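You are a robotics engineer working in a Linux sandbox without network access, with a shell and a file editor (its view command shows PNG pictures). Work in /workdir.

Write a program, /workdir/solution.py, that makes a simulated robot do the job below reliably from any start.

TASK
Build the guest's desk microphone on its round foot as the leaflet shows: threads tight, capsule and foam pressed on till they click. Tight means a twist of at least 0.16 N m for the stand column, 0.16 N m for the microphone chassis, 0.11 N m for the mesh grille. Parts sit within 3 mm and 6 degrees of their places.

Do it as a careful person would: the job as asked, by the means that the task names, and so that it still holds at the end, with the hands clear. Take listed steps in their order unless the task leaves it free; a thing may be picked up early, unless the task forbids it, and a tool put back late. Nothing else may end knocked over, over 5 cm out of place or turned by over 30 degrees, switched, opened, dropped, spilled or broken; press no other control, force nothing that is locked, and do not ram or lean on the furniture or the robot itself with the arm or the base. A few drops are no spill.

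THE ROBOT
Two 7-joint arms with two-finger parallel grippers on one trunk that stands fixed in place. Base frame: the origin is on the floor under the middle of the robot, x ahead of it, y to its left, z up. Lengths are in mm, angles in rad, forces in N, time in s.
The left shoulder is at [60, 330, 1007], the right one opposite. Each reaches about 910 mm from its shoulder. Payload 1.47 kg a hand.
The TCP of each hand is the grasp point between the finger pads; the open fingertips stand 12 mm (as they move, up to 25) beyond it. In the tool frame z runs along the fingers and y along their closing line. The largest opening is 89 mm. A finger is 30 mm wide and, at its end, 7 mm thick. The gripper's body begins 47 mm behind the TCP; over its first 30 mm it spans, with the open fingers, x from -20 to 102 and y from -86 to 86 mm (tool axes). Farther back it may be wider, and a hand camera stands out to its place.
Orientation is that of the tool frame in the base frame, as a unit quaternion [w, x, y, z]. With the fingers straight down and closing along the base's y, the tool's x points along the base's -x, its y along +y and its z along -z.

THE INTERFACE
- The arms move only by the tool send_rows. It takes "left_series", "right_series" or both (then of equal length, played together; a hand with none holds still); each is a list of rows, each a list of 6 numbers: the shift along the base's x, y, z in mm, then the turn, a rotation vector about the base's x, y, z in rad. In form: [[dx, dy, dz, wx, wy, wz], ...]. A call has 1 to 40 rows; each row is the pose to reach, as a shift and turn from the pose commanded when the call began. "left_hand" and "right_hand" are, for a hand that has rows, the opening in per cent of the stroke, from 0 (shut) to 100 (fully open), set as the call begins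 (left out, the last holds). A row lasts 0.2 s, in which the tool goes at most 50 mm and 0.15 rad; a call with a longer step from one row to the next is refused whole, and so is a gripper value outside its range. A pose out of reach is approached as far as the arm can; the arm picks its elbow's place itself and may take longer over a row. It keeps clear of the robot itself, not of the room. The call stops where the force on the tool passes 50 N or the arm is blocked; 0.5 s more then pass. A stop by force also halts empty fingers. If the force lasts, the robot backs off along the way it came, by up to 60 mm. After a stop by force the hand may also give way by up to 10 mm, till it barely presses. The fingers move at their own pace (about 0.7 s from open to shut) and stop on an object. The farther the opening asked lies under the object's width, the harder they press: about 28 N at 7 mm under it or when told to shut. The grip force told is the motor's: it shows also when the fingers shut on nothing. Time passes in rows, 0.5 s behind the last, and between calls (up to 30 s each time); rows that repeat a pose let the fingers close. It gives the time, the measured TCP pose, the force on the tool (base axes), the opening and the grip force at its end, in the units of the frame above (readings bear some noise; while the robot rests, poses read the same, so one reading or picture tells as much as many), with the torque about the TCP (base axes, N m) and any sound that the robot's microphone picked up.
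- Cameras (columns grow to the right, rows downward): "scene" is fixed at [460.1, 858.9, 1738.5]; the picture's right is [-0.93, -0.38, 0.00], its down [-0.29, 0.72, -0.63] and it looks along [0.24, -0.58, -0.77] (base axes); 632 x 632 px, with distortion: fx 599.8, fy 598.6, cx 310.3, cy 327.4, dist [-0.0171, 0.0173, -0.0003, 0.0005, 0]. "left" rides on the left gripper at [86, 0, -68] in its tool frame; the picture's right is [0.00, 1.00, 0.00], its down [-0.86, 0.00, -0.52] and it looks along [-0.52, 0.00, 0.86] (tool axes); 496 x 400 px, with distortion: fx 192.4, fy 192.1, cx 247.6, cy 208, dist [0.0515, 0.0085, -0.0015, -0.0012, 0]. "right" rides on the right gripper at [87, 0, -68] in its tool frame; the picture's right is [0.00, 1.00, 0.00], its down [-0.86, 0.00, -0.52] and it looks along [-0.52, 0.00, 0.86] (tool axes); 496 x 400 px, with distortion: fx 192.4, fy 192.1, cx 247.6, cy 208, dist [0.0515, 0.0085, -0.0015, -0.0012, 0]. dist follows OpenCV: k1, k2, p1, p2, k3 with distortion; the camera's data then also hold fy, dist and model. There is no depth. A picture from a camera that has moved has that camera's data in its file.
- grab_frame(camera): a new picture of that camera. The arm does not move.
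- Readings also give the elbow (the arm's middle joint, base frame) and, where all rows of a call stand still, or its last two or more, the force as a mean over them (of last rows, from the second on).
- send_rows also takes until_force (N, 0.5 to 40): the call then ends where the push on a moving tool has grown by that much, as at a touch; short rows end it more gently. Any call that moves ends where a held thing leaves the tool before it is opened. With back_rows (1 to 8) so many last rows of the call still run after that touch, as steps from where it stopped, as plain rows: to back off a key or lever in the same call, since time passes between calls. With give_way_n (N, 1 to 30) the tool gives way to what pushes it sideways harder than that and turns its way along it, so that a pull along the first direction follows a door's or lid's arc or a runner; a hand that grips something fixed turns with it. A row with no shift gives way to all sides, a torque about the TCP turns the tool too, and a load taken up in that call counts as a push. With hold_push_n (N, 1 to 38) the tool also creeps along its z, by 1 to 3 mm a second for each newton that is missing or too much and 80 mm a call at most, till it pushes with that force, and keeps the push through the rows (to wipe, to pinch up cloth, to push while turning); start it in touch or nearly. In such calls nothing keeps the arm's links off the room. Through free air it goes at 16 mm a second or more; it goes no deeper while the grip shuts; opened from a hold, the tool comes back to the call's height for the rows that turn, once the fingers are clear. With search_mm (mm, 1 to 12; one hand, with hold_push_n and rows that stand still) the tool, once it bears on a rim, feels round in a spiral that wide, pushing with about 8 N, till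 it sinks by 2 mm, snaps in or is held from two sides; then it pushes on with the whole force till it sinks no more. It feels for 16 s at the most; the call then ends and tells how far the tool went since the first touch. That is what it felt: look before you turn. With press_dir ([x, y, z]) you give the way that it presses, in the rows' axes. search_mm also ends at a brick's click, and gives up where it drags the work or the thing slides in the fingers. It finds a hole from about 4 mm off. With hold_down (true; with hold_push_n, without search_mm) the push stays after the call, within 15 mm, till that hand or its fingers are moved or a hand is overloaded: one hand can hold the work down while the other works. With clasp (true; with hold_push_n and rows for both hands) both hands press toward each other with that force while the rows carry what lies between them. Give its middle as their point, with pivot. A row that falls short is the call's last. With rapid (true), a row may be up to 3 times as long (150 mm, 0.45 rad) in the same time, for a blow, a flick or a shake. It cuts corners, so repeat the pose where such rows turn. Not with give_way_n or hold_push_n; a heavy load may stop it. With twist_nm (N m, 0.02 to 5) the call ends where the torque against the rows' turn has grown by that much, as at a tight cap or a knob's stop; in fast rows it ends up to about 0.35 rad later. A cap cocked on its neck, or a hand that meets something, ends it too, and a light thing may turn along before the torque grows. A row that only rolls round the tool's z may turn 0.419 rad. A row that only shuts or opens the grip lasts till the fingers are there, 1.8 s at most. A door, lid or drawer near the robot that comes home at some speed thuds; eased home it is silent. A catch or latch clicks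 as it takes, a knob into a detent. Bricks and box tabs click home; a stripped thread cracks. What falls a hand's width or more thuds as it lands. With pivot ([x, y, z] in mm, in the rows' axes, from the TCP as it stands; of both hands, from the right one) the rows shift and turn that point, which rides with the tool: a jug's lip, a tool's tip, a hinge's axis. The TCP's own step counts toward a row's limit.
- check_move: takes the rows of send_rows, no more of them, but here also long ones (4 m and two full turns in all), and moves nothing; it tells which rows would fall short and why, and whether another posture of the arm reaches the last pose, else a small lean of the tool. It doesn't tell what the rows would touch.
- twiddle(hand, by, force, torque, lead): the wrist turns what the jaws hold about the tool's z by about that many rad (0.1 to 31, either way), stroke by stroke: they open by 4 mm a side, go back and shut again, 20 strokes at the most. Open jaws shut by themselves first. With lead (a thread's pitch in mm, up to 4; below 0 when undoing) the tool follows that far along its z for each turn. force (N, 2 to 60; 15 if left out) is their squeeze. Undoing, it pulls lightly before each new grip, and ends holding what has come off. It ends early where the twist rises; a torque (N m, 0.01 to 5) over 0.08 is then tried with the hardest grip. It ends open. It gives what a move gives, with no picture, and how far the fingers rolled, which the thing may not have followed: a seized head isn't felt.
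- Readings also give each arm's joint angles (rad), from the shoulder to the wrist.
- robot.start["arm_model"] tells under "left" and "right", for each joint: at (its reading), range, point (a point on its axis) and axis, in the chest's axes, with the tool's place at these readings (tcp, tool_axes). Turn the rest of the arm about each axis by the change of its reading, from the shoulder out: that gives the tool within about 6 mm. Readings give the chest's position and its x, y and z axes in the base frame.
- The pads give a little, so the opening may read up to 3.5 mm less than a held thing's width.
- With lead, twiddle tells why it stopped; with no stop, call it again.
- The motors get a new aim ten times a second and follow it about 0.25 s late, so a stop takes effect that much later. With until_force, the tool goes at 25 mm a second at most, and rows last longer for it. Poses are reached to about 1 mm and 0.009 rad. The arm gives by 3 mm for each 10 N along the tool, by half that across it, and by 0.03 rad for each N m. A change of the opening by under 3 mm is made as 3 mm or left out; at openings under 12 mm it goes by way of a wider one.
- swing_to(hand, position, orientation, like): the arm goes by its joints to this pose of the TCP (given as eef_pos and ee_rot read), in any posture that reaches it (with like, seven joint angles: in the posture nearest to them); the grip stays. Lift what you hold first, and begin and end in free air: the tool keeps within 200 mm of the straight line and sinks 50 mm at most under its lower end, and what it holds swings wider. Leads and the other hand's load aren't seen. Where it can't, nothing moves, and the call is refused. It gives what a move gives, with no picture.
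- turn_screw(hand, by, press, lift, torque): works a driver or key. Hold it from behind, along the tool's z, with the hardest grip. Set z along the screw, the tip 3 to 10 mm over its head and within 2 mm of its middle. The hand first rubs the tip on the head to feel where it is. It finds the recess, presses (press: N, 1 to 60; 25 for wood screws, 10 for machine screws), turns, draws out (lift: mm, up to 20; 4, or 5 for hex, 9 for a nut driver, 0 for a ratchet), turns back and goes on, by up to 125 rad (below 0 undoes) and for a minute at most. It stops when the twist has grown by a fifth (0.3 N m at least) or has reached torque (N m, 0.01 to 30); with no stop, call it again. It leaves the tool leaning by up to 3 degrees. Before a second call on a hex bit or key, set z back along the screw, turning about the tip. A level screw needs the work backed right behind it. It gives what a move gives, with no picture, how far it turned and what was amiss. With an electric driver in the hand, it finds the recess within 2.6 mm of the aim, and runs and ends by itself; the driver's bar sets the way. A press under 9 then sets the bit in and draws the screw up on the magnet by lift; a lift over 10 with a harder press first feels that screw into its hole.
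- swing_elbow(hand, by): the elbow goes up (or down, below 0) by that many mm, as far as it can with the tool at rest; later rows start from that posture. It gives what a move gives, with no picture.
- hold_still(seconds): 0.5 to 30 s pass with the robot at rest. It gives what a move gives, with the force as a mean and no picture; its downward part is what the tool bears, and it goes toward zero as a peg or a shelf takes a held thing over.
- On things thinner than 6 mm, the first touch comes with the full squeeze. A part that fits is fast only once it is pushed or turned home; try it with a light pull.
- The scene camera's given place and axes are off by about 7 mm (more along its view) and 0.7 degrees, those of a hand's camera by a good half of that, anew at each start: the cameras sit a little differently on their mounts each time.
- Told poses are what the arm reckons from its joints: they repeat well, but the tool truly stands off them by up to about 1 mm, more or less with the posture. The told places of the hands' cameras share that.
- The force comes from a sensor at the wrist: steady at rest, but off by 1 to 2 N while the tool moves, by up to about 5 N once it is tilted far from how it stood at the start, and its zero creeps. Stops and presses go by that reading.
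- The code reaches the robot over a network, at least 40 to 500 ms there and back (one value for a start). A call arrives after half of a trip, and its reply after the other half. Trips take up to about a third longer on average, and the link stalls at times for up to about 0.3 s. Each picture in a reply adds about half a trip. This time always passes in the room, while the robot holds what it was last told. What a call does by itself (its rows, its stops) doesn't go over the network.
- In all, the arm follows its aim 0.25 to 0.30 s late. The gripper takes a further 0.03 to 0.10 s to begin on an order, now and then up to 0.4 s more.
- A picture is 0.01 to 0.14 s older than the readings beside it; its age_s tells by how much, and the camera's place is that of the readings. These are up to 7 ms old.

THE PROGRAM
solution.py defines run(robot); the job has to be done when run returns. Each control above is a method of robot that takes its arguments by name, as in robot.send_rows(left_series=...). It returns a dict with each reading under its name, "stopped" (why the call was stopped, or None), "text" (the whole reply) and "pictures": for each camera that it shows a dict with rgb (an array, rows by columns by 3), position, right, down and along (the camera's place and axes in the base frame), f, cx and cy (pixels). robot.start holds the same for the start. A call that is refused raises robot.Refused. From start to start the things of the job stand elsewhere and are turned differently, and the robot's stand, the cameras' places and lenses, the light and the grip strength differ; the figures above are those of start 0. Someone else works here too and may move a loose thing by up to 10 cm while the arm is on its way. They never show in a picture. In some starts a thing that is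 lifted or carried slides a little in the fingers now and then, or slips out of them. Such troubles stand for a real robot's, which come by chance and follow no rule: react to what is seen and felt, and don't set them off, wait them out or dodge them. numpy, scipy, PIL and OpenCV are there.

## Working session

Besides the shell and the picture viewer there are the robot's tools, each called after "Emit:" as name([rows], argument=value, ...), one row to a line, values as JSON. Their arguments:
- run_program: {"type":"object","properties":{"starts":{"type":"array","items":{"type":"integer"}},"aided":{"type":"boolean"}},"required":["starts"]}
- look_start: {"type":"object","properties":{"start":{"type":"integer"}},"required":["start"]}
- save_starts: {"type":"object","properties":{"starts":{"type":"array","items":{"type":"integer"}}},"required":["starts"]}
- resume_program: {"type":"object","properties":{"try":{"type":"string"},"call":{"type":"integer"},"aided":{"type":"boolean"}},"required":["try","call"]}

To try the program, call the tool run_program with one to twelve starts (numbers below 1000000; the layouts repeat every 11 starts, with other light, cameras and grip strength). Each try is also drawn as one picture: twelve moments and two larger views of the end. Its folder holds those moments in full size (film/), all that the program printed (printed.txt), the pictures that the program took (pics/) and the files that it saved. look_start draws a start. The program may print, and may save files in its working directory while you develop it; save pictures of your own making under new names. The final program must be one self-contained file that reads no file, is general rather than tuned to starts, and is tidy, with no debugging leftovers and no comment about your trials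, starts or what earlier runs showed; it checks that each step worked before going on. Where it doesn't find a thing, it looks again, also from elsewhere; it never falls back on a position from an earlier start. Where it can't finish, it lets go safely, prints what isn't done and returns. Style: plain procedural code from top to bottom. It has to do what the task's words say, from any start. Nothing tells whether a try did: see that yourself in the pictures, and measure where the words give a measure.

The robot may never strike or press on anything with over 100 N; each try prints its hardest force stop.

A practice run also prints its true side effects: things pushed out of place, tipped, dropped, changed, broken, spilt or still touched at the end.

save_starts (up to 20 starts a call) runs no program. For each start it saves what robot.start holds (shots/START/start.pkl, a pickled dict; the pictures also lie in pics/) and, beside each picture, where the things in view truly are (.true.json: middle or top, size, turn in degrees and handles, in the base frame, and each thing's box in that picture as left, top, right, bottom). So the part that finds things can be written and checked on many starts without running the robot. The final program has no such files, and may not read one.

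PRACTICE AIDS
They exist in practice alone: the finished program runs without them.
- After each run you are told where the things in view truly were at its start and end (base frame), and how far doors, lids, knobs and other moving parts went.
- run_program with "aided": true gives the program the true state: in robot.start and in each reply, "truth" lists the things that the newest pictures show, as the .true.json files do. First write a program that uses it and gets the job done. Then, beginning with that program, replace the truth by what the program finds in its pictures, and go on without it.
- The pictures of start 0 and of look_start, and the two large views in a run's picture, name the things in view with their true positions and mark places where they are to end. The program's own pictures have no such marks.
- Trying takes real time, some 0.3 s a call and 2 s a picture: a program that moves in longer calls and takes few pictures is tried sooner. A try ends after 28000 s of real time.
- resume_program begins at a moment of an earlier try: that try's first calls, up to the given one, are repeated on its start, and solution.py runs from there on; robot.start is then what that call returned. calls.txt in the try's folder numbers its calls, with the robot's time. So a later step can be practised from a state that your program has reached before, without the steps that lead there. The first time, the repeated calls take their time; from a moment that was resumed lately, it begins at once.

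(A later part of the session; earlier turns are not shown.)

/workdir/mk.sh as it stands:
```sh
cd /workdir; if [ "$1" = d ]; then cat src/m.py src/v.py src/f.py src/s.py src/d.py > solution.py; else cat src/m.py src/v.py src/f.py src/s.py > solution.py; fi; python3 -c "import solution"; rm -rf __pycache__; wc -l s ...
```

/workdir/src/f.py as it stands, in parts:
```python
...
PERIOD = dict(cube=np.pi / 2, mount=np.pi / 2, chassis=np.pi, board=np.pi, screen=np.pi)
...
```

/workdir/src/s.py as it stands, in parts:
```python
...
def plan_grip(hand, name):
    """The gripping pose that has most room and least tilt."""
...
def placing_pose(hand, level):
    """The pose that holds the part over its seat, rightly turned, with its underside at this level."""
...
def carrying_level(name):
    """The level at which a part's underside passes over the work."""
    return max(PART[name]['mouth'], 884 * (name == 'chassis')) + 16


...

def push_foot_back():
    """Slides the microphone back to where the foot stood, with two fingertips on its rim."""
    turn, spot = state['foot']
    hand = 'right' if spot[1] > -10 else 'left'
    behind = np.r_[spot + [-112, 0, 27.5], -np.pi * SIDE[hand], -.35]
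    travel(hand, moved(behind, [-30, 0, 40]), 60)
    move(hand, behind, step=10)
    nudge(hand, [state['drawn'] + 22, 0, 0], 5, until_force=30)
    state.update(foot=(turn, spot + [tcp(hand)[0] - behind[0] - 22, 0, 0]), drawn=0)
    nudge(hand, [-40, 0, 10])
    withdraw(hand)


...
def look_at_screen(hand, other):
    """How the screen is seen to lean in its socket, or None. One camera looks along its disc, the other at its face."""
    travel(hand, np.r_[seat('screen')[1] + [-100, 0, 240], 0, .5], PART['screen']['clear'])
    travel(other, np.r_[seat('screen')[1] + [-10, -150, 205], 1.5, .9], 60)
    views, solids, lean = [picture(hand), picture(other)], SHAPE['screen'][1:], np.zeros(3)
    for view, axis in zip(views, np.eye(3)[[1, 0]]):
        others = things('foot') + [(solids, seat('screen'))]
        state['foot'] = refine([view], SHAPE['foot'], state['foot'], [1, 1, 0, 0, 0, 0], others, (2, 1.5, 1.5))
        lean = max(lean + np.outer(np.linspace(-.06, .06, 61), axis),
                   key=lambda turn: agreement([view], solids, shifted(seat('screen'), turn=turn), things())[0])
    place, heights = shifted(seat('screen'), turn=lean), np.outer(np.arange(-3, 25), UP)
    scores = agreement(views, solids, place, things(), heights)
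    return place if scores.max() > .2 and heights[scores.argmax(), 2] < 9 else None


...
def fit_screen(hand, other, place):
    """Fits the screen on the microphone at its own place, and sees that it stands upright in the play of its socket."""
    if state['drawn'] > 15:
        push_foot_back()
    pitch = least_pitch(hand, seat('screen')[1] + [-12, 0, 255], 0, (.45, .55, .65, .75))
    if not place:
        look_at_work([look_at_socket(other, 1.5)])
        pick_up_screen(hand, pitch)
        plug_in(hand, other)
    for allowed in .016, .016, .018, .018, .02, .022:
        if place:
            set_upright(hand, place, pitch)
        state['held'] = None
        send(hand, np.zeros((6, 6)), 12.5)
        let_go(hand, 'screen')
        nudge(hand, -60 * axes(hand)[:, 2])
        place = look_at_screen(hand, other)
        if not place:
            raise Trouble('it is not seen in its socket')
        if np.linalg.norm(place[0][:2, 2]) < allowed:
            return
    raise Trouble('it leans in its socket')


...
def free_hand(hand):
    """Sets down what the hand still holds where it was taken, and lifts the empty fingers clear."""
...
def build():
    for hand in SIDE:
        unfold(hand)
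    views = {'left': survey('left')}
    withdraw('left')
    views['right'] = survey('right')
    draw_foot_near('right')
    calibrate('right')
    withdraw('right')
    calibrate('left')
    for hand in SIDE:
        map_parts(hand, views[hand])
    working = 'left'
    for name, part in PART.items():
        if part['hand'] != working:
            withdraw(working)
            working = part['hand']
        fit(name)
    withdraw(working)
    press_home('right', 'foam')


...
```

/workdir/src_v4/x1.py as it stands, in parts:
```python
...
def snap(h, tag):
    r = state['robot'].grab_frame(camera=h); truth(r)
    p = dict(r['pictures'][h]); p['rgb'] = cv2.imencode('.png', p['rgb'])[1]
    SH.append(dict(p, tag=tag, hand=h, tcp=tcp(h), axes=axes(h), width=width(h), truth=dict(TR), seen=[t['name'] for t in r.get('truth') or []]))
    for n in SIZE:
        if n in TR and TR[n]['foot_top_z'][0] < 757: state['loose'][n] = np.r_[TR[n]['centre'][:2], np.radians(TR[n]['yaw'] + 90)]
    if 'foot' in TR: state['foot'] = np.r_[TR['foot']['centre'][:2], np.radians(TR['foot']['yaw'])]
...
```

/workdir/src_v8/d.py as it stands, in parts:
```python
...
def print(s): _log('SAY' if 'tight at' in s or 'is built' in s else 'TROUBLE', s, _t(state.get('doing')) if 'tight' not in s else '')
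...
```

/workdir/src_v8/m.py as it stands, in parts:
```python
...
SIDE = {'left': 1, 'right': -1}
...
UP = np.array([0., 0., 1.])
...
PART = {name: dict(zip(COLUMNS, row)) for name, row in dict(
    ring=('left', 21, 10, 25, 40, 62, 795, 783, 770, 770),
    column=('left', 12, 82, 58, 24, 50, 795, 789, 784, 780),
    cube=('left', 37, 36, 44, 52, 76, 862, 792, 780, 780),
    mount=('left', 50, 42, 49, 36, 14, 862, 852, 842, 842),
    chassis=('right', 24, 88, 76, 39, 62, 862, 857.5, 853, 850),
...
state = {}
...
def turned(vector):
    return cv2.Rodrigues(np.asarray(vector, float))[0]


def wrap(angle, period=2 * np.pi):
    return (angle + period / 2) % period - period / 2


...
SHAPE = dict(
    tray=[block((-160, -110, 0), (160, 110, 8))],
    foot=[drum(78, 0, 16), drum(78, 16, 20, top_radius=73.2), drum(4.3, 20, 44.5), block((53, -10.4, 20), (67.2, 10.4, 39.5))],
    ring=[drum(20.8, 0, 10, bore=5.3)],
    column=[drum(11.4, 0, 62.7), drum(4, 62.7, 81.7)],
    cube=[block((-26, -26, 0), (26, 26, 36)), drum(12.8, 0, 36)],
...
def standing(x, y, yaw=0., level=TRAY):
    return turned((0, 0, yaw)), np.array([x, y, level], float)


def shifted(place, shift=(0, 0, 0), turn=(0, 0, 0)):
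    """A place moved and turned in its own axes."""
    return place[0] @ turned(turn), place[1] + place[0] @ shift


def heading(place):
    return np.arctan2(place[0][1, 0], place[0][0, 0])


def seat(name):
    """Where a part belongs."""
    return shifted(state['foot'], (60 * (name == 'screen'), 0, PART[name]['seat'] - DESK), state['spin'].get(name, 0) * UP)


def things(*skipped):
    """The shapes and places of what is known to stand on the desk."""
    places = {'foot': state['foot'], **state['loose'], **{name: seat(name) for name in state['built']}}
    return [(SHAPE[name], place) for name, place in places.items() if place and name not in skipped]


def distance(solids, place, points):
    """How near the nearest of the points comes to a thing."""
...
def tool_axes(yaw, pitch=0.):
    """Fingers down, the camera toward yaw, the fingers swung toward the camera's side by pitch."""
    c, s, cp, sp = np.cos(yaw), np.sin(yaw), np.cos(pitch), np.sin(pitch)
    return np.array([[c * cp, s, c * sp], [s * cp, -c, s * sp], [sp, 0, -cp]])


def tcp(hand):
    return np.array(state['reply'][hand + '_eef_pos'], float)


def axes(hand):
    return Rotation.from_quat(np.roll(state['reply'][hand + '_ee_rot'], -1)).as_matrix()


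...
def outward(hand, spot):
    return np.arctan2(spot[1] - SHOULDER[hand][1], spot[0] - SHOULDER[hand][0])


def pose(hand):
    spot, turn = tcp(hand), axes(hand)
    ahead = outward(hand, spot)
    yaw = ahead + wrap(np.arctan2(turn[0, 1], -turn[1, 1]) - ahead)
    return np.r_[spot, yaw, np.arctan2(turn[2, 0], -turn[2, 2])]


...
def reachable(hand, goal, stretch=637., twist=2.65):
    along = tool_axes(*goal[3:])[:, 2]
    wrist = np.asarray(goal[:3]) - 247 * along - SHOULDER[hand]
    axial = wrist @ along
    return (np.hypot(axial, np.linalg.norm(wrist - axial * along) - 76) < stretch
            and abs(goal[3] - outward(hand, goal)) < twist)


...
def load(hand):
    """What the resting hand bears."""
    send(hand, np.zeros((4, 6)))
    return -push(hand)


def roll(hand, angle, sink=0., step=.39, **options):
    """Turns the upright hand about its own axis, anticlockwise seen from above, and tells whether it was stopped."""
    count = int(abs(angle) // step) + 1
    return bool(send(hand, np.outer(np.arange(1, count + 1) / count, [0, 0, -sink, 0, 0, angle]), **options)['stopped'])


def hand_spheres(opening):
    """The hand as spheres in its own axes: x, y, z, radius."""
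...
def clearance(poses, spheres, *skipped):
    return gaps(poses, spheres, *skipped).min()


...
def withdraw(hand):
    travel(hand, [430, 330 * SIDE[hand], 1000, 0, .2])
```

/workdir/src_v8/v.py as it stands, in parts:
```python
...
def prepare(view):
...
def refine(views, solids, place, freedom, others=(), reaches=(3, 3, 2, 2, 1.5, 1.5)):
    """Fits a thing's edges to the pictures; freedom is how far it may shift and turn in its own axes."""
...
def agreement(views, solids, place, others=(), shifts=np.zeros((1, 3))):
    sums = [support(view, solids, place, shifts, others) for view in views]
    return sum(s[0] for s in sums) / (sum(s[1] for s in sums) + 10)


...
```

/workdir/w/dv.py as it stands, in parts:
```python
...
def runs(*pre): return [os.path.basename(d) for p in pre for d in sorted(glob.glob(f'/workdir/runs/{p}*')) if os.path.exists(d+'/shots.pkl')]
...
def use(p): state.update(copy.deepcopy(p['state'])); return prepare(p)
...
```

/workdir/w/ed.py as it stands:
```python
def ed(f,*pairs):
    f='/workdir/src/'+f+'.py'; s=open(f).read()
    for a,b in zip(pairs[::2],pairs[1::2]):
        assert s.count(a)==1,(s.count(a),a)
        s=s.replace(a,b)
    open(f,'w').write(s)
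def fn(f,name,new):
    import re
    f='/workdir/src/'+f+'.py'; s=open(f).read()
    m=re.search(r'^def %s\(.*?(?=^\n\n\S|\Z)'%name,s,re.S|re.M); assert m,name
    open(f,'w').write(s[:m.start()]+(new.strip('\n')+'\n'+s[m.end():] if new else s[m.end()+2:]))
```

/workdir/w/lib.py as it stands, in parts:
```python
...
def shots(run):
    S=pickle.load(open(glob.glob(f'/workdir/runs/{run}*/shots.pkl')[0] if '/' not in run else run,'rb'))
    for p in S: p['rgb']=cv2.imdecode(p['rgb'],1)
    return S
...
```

```bash
cd /workdir/w && cat > t44.py <<'E'
from dv import *
for r in runs('040','041'):
    S=shots(r); L=open(f'/workdir/runs/{r}/log.txt').read()
    for m in re.finditer(r'lean (\d+) (\[.*?\])',L):
        p=S[int(m[1])]; t=p['truth']['screen']; f=p['truth']['foot']
        print(r,m[2],np.array(t['centre'])-f['centre'],t['tilt'],t.get('size'),t['foot_top_z'],'foot est err',p['state']['foot'][1][:2]-f['centre'][:2])
print(t)
E
python3 t44.py; awk '$1>=455' /workdir/runs/041_start86/log.txt | grep -v look_at_screen | cut -c1-170
```

```text
040_start77 [0.5 1.8] [  0. -58. 112.] 1 [14.0, 76.0, 228.0] [770.0, 998.0] foot est err [1.56 0.58]
040_start77 [0.9 0.2] [  1. -60. 112.] 0 [14.0, 76.0, 228.0] [770.0, 998.0] foot est err [0.36 0.66]
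041_start84 [0.2 0.5] [  0. -60. 112.] 0 [14.0, 76.0, 228.0] [770.0, 998.0] foot est err [0.09 0.99]
041_start85 [-0.2  3.2] [  1. -57. 112.] 2 [14.0, 76.0, 228.0] [770.0, 998.0] foot est err [-0.33  1.07]
041_start85 [-0.5  1.6] [  1. -59. 112.] 1 [14.0, 76.0, 228.0] [770.0, 998.0] foot est err [0.02 0.49]
041_start86 [-0.2  2.1] [  0. -57. 112.] 1 [14.0, 76.0, 228.0] [770.0, 998.0] foot est err [0.03 1.66]
041_start86 [-0.2  2.1] [  0. -57. 112.] 1 [14.0, 76.0, 228.0] [770.0, 998.0] foot est err [-0.52  2.11]
041_start86 [0.  3.6] [  0. -56. 112.] 2 [14.0, 76.0, 228.0] [770.0, 998.0] foot est err [-0.56  2.07]
041_start86 [0.7 0.7] [  0. -58. 112.] 1 [14.0, 76.0, 228.0] [770.0, 998.0] foot est err [-0.53  2.06]
041_start87 [-0.5  0. ] [  0. -61. 112.] 0 [14.0, 76.0, 228.0] [770.0, 998.0] foot est err [1.07 0.93]
041_start88 [-0.2 -1.1] [  1. -59. 112.] 0 [14.0, 76.0, 228.0] [770.0, 998.0] foot est err [-1.3   3.52]
041_start89 [-0.   1.8] [  0. -58. 112.] 1 [14.0, 76.0, 228.0] [770.0, 998.0] foot est err [1.17 1.65]
041_start90 [ 0.5 -0. ] [ -1. -60. 112.] 0 [14.0, 76.0, 228.0] [770.0, 998.0] foot est err [1.04 1.07]
041_start91 [ 0.9 -0.2] [ -1. -60. 112.] 0 [14.0, 76.0, 228.0] [770.0, 998.0] foot est err [1.34 1.3 ]
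041_start92 [-0.5  0.2] [  0. -59. 112.] 0 [14.0, 76.0, 228.0] [770.0, 998.0] foot est err [1.1  0.31]
{'name': 'pop screen', 'centre': [716.0, -117.0, 884.0], 'size': [14.0, 76.0, 228.0], 'yaw': -91.0, 'tilt': 0, 'foot_top_z': [770.0, 998.0]}
 455   905 work [75, 76] [664.  -45.3 750. ] [ 0.   1.7  0.  -0.5]
 455   905 plug [-82.8   1.  201.1] [ 0.4 -1.2 39.4] [0.1 0.2] [ 0.1  0.9  0.4 -0.2]
 456   905    . fit_screen/plug_in/move l 2 [ 649.1 -103.7 1019.4] F [0.8 0.2 0. ] -0.03 w 8.9 q [-0.8  1.2  1. ] <screen -1 -58 z802 y-90 t0>  
 457   908    . plug_in/lower/move l 2 [ 649.4 -104.6 1012.6] F [0.8 0.2 0.3] -0.02 w 8.9 q [-0.8  1.2  1. ] <screen 0 -58 z795 y-91 t1>  
 458   910    . lower/settle/nudge l 1 [ 648.4 -104.4 1012.9] F [0.6 0.1 0.1] -0.02 w 8.9 q [-0.8  1.1  1. ] <screen -1 -58 z795 y-91 t1>  
 459   911    . plug_in/lower/nudge l 5 [ 648.6 -104.8  992.2] F [ 0.6 -0.6  0.3] -0.02 w 8.9 q [-0.8  1.1  1. ] <screen -1 -59 z774 y-91 t1>  
 460   913    . plug_in/lower/nudge l 7 [ 648.3 -104.7  987.6] F [ 0.7 -0.3  1. ] -0.02 w 8.9 q [-0.8  1.1  1. ] <screen -1 -59 z770 y-91 t1>  ['stopped in row 7 (left ha
 460   915 lowered [-0.1 -0.7  0.7] <screen -1 -59 z770 y-91 t1> True
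 461   915    . fit/fit_screen l 6 [ 648.5 -104.4  987.4] F [0.8 0.2 0.6] -0.02 w 11.9 q [-0.8  1.1  1. ] <screen 0 -60 z770 y-90 t0>  
 462   918    . fit_screen/let_go/grip l 1 [ 648.5 -104.4  987.4] F [0.6 0.1 0.7] -0.02 w 16.7 q [-0.8  1.1  1. ] <screen 0 -61 z770 y-91 t1>  
 463   919    . fit/fit_screen/nudge l 5 [ 621.4 -104.  1041.1] F [0.6 0.2 0.3] -0.01 w 16.7 q [-0.7  1.2  1. ] <screen 0 -57 z770 y-90 t1>  
 467   925 lean 78 [-0.2  2.1] <screen 0 -57 z770 y-90 t1>
 468   925    . fit_screen/set_upright/move l 2 [ 624.7 -101.4 1036.8] F [0.7 0.3 0.1] -0.03 w 20.8 q [-0.7  1.2  1. ] <screen 0 -57 z770 y-90 t1>  
 469   928    . set_upright/descend/move l 11 [ 649.4 -101.4  988.5] F [0.8 0.3 0.7] -0.02 w 20.8 q [-0.7  1.1  1. ] <screen 0 -57 z770 y-90 t1>  
 470   931    . fit_screen/set_upright/grip l 1 [ 649.4 -101.8  988.7] F [ 0.2 -1.   1.8] -0.05 w 9.2 q [-0.7  1.1  1. ] <screen 0 -58 z770 y-91 t1>  
 471   933    . fit_screen/set_upright/move l 4 [ 649.5 -103.7  988.5] F [-0.1  0.   3.6] -0.04 w 9.2 q [-0.7  1.1  1. ] <screen 0 -58 z770 y-90 t1>  
 472   935    . fit/fit_screen l 6 [ 649.4 -103.7  988.5] F [0.7 0.3 0.2] -0.03 w 11.9 q [-0.7  1.1  1. ] <screen 0 -59 z770 y-90 t0>  
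 473   938    . fit_screen/let_go/grip l 1 [ 649.4 -103.7  988.5] F [0.9 0.2 0.4] -0.02 w 16.7 q [-0.7  1.1  1. ] <screen 0 -57 z770 y-90 t1>  
 474   939    . fit/fit_screen/nudge l 5 [ 623.  -103.8 1039.2] F [0.9 0.2 0.3] -0.04 w 16.7 q [-0.7  1.2  1. ] <screen 0 -57 z770 y-90 t1>  
 478   944 lean 80 [-0.2  2.1] <screen 0 -57 z770 y-90 t1>
 479   944    . fit_screen/set_upright/move l 2 [ 625.4 -101.9 1036.9] F [ 0.5 -0.1  1. ] -0.01 w 20.8 q [-0.7  1.2  1. ] <screen 0 -57 z770 y-90 t1>  
 480   947    . set_upright/descend/move l 11 [ 649.3 -100.9  988.5] F [1.  0.4 0.5] -0.03 w 20.8 q [-0.7  1.1  1. ] <screen 0 -57 z770 y-90 t1>  
 481   950    . fit_screen/set_upright/grip l 1 [ 648.6 -100.   988.2] F [ 0.4 -2.   0.7] -0.05 w 9.2 q [-0.7  1.1  1. ] <screen 0 -57 z770 y-91 t2>  
 482   953    . fit_screen/set_upright/move l 5 [ 649.4 -105.   988.5] F [-0.4 -1.   1.3] -0.02 w 9.2 q [-0.7  1.1  1. ] <screen 0 -59 z770 y-90 t0>  
 483   954    . fit/fit_screen l 6 [ 649.4 -104.7  986.8] F [0.7 0.3 0.5] -0.03 w 11.9 q [-0.7  1.1  1. ] <screen 0 -60 z770 y-90 t0>  
 484   957    . fit_screen/let_go/grip l 1 [ 649.4 -104.7  986.9] F [0.7 0.  0.3] -0.01 w 16.7 q [-0.7  1.1  1. ] <screen 0 -57 z770 y-90 t1>  
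 485   958    . fit/fit_screen/nudge l 5 [ 623.4 -104.9 1040.5] F [0.9 0.2 0. ] -0.02 w 16.7 q [-0.7  1.2  1. ] <screen 0 -56 z770 y-90 t2>  
 489   962 lean 82 [0.  3.6] <screen 0 -56 z770 y-90 t2>
 490   962    . fit_screen/set_upright/move l 2 [ 626.2  -99.3 1037.1] F [1.1 0.1 0.5] -0.01 w 20.8 q [-0.7  1.2  1. ] <screen 0 -56 z770 y-90 t2>  
 491   966    . set_upright/descend/move l 11 [648.9 -99.1 988.9] F [-0.8 -2.   2.1] -0.01 w 20.5 q [-0.7  1.1  1. ] <screen 0 -56 z770 y-90 t2>  
 492   969    . fit_screen/set_upright/grip l 1 [649.1 -98.8 987.5] F [ 0.9 -1.7  0.3] -0.04 w 9.2 q [-0.7  1.1  1. ] <screen -1 -56 z771 y-91 t2>  
 493   970    . fit_screen/set_upright/move l 6 [ 649.8 -104.3  987.6] F [ 0.7 -1.3 -0.4] -0.03 w 9.2 q [-0.7  1.1  1. ] <screen 0 -59 z771 y-91 t1>  
 494   972    . fit/fit_screen l 6 [ 649.8 -103.4  986.9] F [ 0.7 -0.1  0.5] 0.0 w 11.9 q [-0.7  1.1  1. ] <screen 0 -58 z770 y-90 t1>  
 495   975    . fit_screen/let_go/grip l 1 [ 649.8 -103.4  986.9] F [0.8 0.1 0.5] -0.02 w 16.7 q [-0.7  1.1  1. ] <screen 0 -58 z770 y-90 t1>  
 496   976    . fit/fit_screen/nudge l 5 [ 623.1 -105.1 1040.7] F [0.7 0.3 0. ] -0.04 w 16.7 q [-0.7  1.2  1. ] <screen 0 -58 z770 y-90 t1>  
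 500   981 lean 84 [0.7 0.7] <screen 0 -58 z770 y-90 t1>
 501   981    . withdraw/travel/move l 12 [ 429.7  330.2 1000. ] F [0.3 0.4 0.7] -0.03 w 16.7 q [ 0.  1. -0.] <screen 0 -58 z770 y-90 t1>  
 501   986 SAY The microphone is built. <screen 0 -58 z770 y-90 t1>
 502   986    . free_hand/nudge l 3 [ 430.3  330.4 1028.8] F [0.8 0.1 0.3] -0.01 w 16.7 q [ 0.   1.1 -0. ] <screen 0 -58 z770 y-90 t1>  
 503   989    . withdraw/travel/move l 1 [429.7 329.6 999.7] F [0.7 0.3 0.2] -0.02 w 16.7 q [ 0.  1. -0.] <screen 0 -58 z770 y-90 t1>  
 504   990    . free_hand/nudge r 4 [ 653.1 -254.5 1030. ] F [-1.7  0.   0.4] -0.18 w 59.9 q [-0.4  1.2 -1.1] <screen 0 -58 z770 y-90 t1>  
 505   992    . withdraw/travel/move r 13 [ 429.4 -330.4 1000.2] F [-0.6  0.3  0.6] 0.01 w 59.9 q [-0.5  1.1  0.4] <screen 0 -58 z770 y-90 t1>  
 505   995 end <foot 664 -47 z750 y-90 t0> <ring 0 -1 z770 y-37 t0> <column 0 0 z780 y-136 t0> <cube -1 0 z780 y-92 t0> <mount 0 0 z842 y-90 t0> <chassis 0 0 z850 y-83 t0
```

```bash
cd /workdir/w && cat > e1.py <<'E'
from ed import *
ed('s', """        others = things('foot') + [(solids, seat('screen'))]
        state['foot'] = refine([view], SHAPE['foot'], state['foot'], [1, 1, 0, 0, 0, 0], others, (2, 1.5, 1.5))
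""", """        turn, spot = refine([view], SHAPE['foot'], state['foot'], [3, 3, 0, 0, 0, 0], things('foot') + [(solids, seat('screen'))])
        state['foot'] = shifted(state['foot'], (spot - state['foot'][1]) @ turn * (1 - axis))
""", "key=lambda turn: agreement([view], solids, shifted(seat('screen'), turn=turn), things())[0])", "key=lambda tilt: agreement([view], solids, shifted(seat('screen'), turn=tilt), things())[0])")
E
python3 e1.py; cat > t44.py <<'E'
from dv import *
import dv
for r in runs('040','041'):
    S=shots(r); L=open(f'/workdir/runs/{r}/log.txt').read()
    for m in re.finditer(r'lean (\d+) (\[.*?\])',L):
        i=int(m[1]); p=use(S[i]); t=p['truth']['screen']; f=p['truth']['foot']
        dv.travel=lambda *a:None; dv.picture=lambda h: prepare(S[i-(h=='left')])
        pl=look_at_screen('left','right')
        print(r,m[2],pl[0][:2,2]*114,'true',(np.array(t['centre'])-f['centre'])[:2]-turned(np.radians(f['yaw'])*UP)[:2,0]*60,t['tilt'],'foot est err',p['state']['foot'][1][:2]-f['centre'][:2],state['foot'][1][:2]-f['centre'][:2])
E
python3 t44.py
```

```text
040_start77 [0.5 1.8] [0.69 2.28] true [-0.  2.] 1 foot est err [1.56 0.58] [0.34 0.34]
040_start77 [0.9 0.2] [0.91 0.22] true [1. 0.] 0 foot est err [0.36 0.66] [0.13 0.21]
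041_start84 [0.2 0.5] [0.23 0.23] true [-0.  0.] 0 foot est err [0.09 0.99] [-0.11  0.07]
041_start85 [-0.2  3.2] [-0.7   3.19] true [1. 3.] 2 foot est err [-0.33  1.07] [ 0.08 -0.44]
041_start85 [-0.5  1.6] [-0.47  1.59] true [1. 1.] 1 foot est err [0.02 0.49] [ 0.07 -0.21]
041_start86 [-0.2  2.1] [0.25 2.05] true [-0.  3.] 1 foot est err [0.03 1.66] [-0.76  1.39]
041_start86 [-0.2  2.1] [0.02 2.28] true [-0.  3.] 1 foot est err [-0.52  2.11] [-0.71  1.42]
041_start86 [0.  3.6] [0.26 3.65] true [-0.  4.] 2 foot est err [-0.56  2.07] [-0.69  1.39]
041_start86 [0.7 0.7] [0.01 0.68] true [-0.  2.] 1 foot est err [-0.53  2.06] [-0.72  1.37]
041_start87 [-0.5  0. ] [-0.45  0.46] true [-0. -1.] 0 foot est err [1.07 0.93] [ 0.86 -0.76]
041_start88 [-0.2 -1.1] [-0.24  0.68] true [-0.05  0.99] 0 foot est err [-1.3   3.52] [-1.23  0.2 ]
041_start89 [-0.   1.8] [-0.92  1.59] true [-0.  2.] 1 foot est err [1.17 1.65] [ 1.03 -0.16]
041_start90 [ 0.5 -0. ] [ 0.46 -0.01] true [ 0.05 -0.01] 0 foot est err [1.04 1.07] [ 1.16 -0.55]
041_start91 [ 0.9 -0.2] [ 0.22 -0.23] true [ 0.05 -0.01] 0 foot est err [1.34 1.3 ] [ 0.27 -0.91]
041_start92 [-0.5  0.2] [-0.45  0.24] true [1.05 0.99] 0 foot est err [1.1  0.31] [1.47 1.17]
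```

```bash
cd /workdir/w && cat > t45.py <<'E'
from dv import *
import pickle,collections
rng=np.random.default_rng(int(sys.argv[1]))
def setpose(h,g,w=60):
    state.setdefault('reply',{}); state['reply'][h+'_eef_pos']=list(g[:3]); state['reply'][h+'_ee_rot']=np.roll(Rotation.from_matrix(tool_axes(*g[3:])).as_quat(),1); state['reply'][h+'_grip_width']=w
C=collections.Counter()
for r in runs('038')[int(sys.argv[1])::2]:
    SN=pickle.load(open(f'/workdir/runs/{r}/snap.pkl','rb'))
    for st in SN.values():
        n=st['doing']
        if n in ('screen','board'): continue
        h=PART[n]['hand']
        for k in range(4):
            state.update(copy.deepcopy(st)); setpose(h,np.r_[state['foot'][1][:2],1000,outward(h,state['foot'][1])+rng.uniform(-2,2),0])
            t,o=state['trays'][h]
            for _ in range(100):
                a=rng.uniform(0,7); s=st['loose'][n][1]+rng.uniform(30,100)*np.array([np.cos(a),np.sin(a),0])
                if (np.abs((s-o)@t)[:2]<np.array([155,105])-PART[n]['radius']).all() and min(distance(so,pl,s+20*UP) for so,pl in things(n))>PART[n]['radius']+8: break
            else: continue
            state['loose'][n]=standing(*s[:2],heading(st['loose'][n])+rng.uniform(-.3,.3))
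            try: hold=plan_grip(h,n)
            except Trouble as e: print(r,n,s,e); continue
            room=clearance([hold],hand_spheres(max(PART[n]['clear'],PART[n]['held'])),n)
            setpose(h,hold); place=state['loose'][n]
            spin = wrap(heading(place) - pose(h)[3]) if n in PERIOD else 0
            if n!='mount': spin-=wrap(spin,np.pi/2)
            state['held']=dict(name=n,hand=h,place=(tool_axes(0, pose(h)[4]).T @ turned(spin * UP), (place[1] - tcp(h)) @ axes(h) * [1, 0, 1]))
            g=placing_pose(h,carrying_level(n)); ok=reachable(h,g,648)
            C[n,round(hold[4],2)]+=1
            if room<2 or not ok: print(r,n,s.round(),'hold',hold[3:],'room %.0f'%room,'place',g[3]-outward(h,g),ok,'gap %.0f'%(min(distance(so,pl,s+20*UP) for so,pl in things(n))-PART[n]['radius']),flush=True)
print(sorted((k[0],float(k[1]),v) for k,v in C.items()))
E
(OMP_NUM_THREADS=1 timeout 570 python3 t45.py 0 > a.txt 2>&1 & OMP_NUM_THREADS=1 timeout 570 python3 t45.py 1 > b.txt 2>&1; wait); cat a.txt b.txt
```

```text
038_start72 ring [642. 217. 754.] hold [-0.6   0.15] room -3 place -0.1135695586899414 True gap 17
038_start72 ring [649. 228. 754.] hold [-1.4   0.15] room 1 place -0.9156092331567048 True gap 14
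038_start72 chassis [ 562. -168.  754.] hold [-0.06  0.  ] room -5 place -0.28364973454537984 True gap 13
038_start76 ring [686. 183. 754.] hold [0.4  0.15] room -8 place 0.9378698932132866 True gap 14
038_start78 column [592. 406. 754.] hold [-0.4  0. ] room -2 place 0.08853681145736708 True gap 13
038_start80 ring [642. 207. 754.] hold [ 1.2  -0.15] room 1 place 0.9976815736015399 True gap 32
038_start80 chassis [ 568. -230.  754.] hold [-0.09  0.  ] room 1 place -0.18465945783567733 True gap 21
038_start82 chassis [ 612. -184.  754.] hold [-0.2  0. ] room -3 place -0.28487754352913736 True gap 8
038_start82 grille [ 750. -272.  754.] hold [2.2 0. ] room 1 place 1.5794855283997058 True gap 17
[('capsule', -0.3, 1), ('capsule', 0.0, 23), ('chassis', 0.0, 24), ('column', 0.0, 22), ('column', 0.15, 2), ('cube', 0.0, 23), ('foam', -0.15, 2), ('foam', 0.0, 22), ('grille', -0.15, 3), ('grille', 0.0, 21), ('mount', -0.15, 1), ('mount', 0.0, 23), ('ring', -0.15, 3), ('ring', 0.0, 9), ('ring', 0.15, 12), ('sleeve', 0.0, 24)]
038_start73 chassis [ 533. -191.  754.] hold [2.75 0.  ] room -7 place -0.2760395095628527 True gap 12
038_start77 ring [675. 180. 754.] hold [1.4 0. ] room -17 place 1.9436202970679108 True gap 13
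038_start77 chassis [ 640. -249.  754.] hold [-0.34  0.  ] room -0 place -0.18218484636969845 True gap 9
038_start77 chassis [ 620. -225.  754.] hold [2.79 0.  ] room -7 place -0.18218484636969856 True gap 11
038_start77 capsule [ 712. -228.  754.] hold [2.2 0. ] room -1 place 1.6617590116473484 True gap 21
038_start79 chassis [ 521. -213.  754.] hold [0.11 0.  ] room -7 place -0.1827842415079866 True gap 11
038_start81 column [647. 277. 754.] hold [0.4 0. ] room -2 place 0.9900987931180791 True gap 9
038_start81 chassis [ 642. -297.  754.] hold [-0.19  0.  ] room -2 place -0.11816992703129686 True gap 17
[('capsule', -0.3, 1), ('capsule', 0.0, 19), ('chassis', 0.0, 18), ('chassis', 0.15, 2), ('column', 0.0, 18), ('column', 0.15, 2), ('cube', 0.0, 20), ('foam', 0.0, 20), ('grille', 0.0, 20), ('mount', 0.0, 20), ('ring', -0.15, 1), ('ring', 0.0, 11), ('ring', 0.15, 7), ('ring', 0.3, 1), ('sleeve', 0.0, 20)]
```

```bash
cd /workdir/w && cat > e1.py <<'E'
from ed import *
ed('s', """    for hand in SIDE:
        try:
            free_hand(hand)
            withdraw(hand)
        except (Trouble, robot.Refused) as trouble:
            print('The %s hand could not be taken back: %s.' % (hand, trouble))
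""", """    for hand in SIDE:
        try:
            free_hand(hand)
            withdraw(hand)
            if hand == 'right':
                push_foot_back()
        except (Trouble, robot.Refused) as trouble:
            print('The %s hand could not clear up: %s.' % (hand, trouble))
""", """    if state['drawn'] > 15:
        push_foot_back()
    pitch =""", """    push_foot_back()
    pitch =""", '''with two fingertips on its rim."""
''', '''with two fingertips on its rim."""
    if state['drawn'] < 15:
        return
''')
E
python3 e1.py; cd ..; cp -r src src_v9; sh mk.sh d
```

```text
1517 solution.py
```

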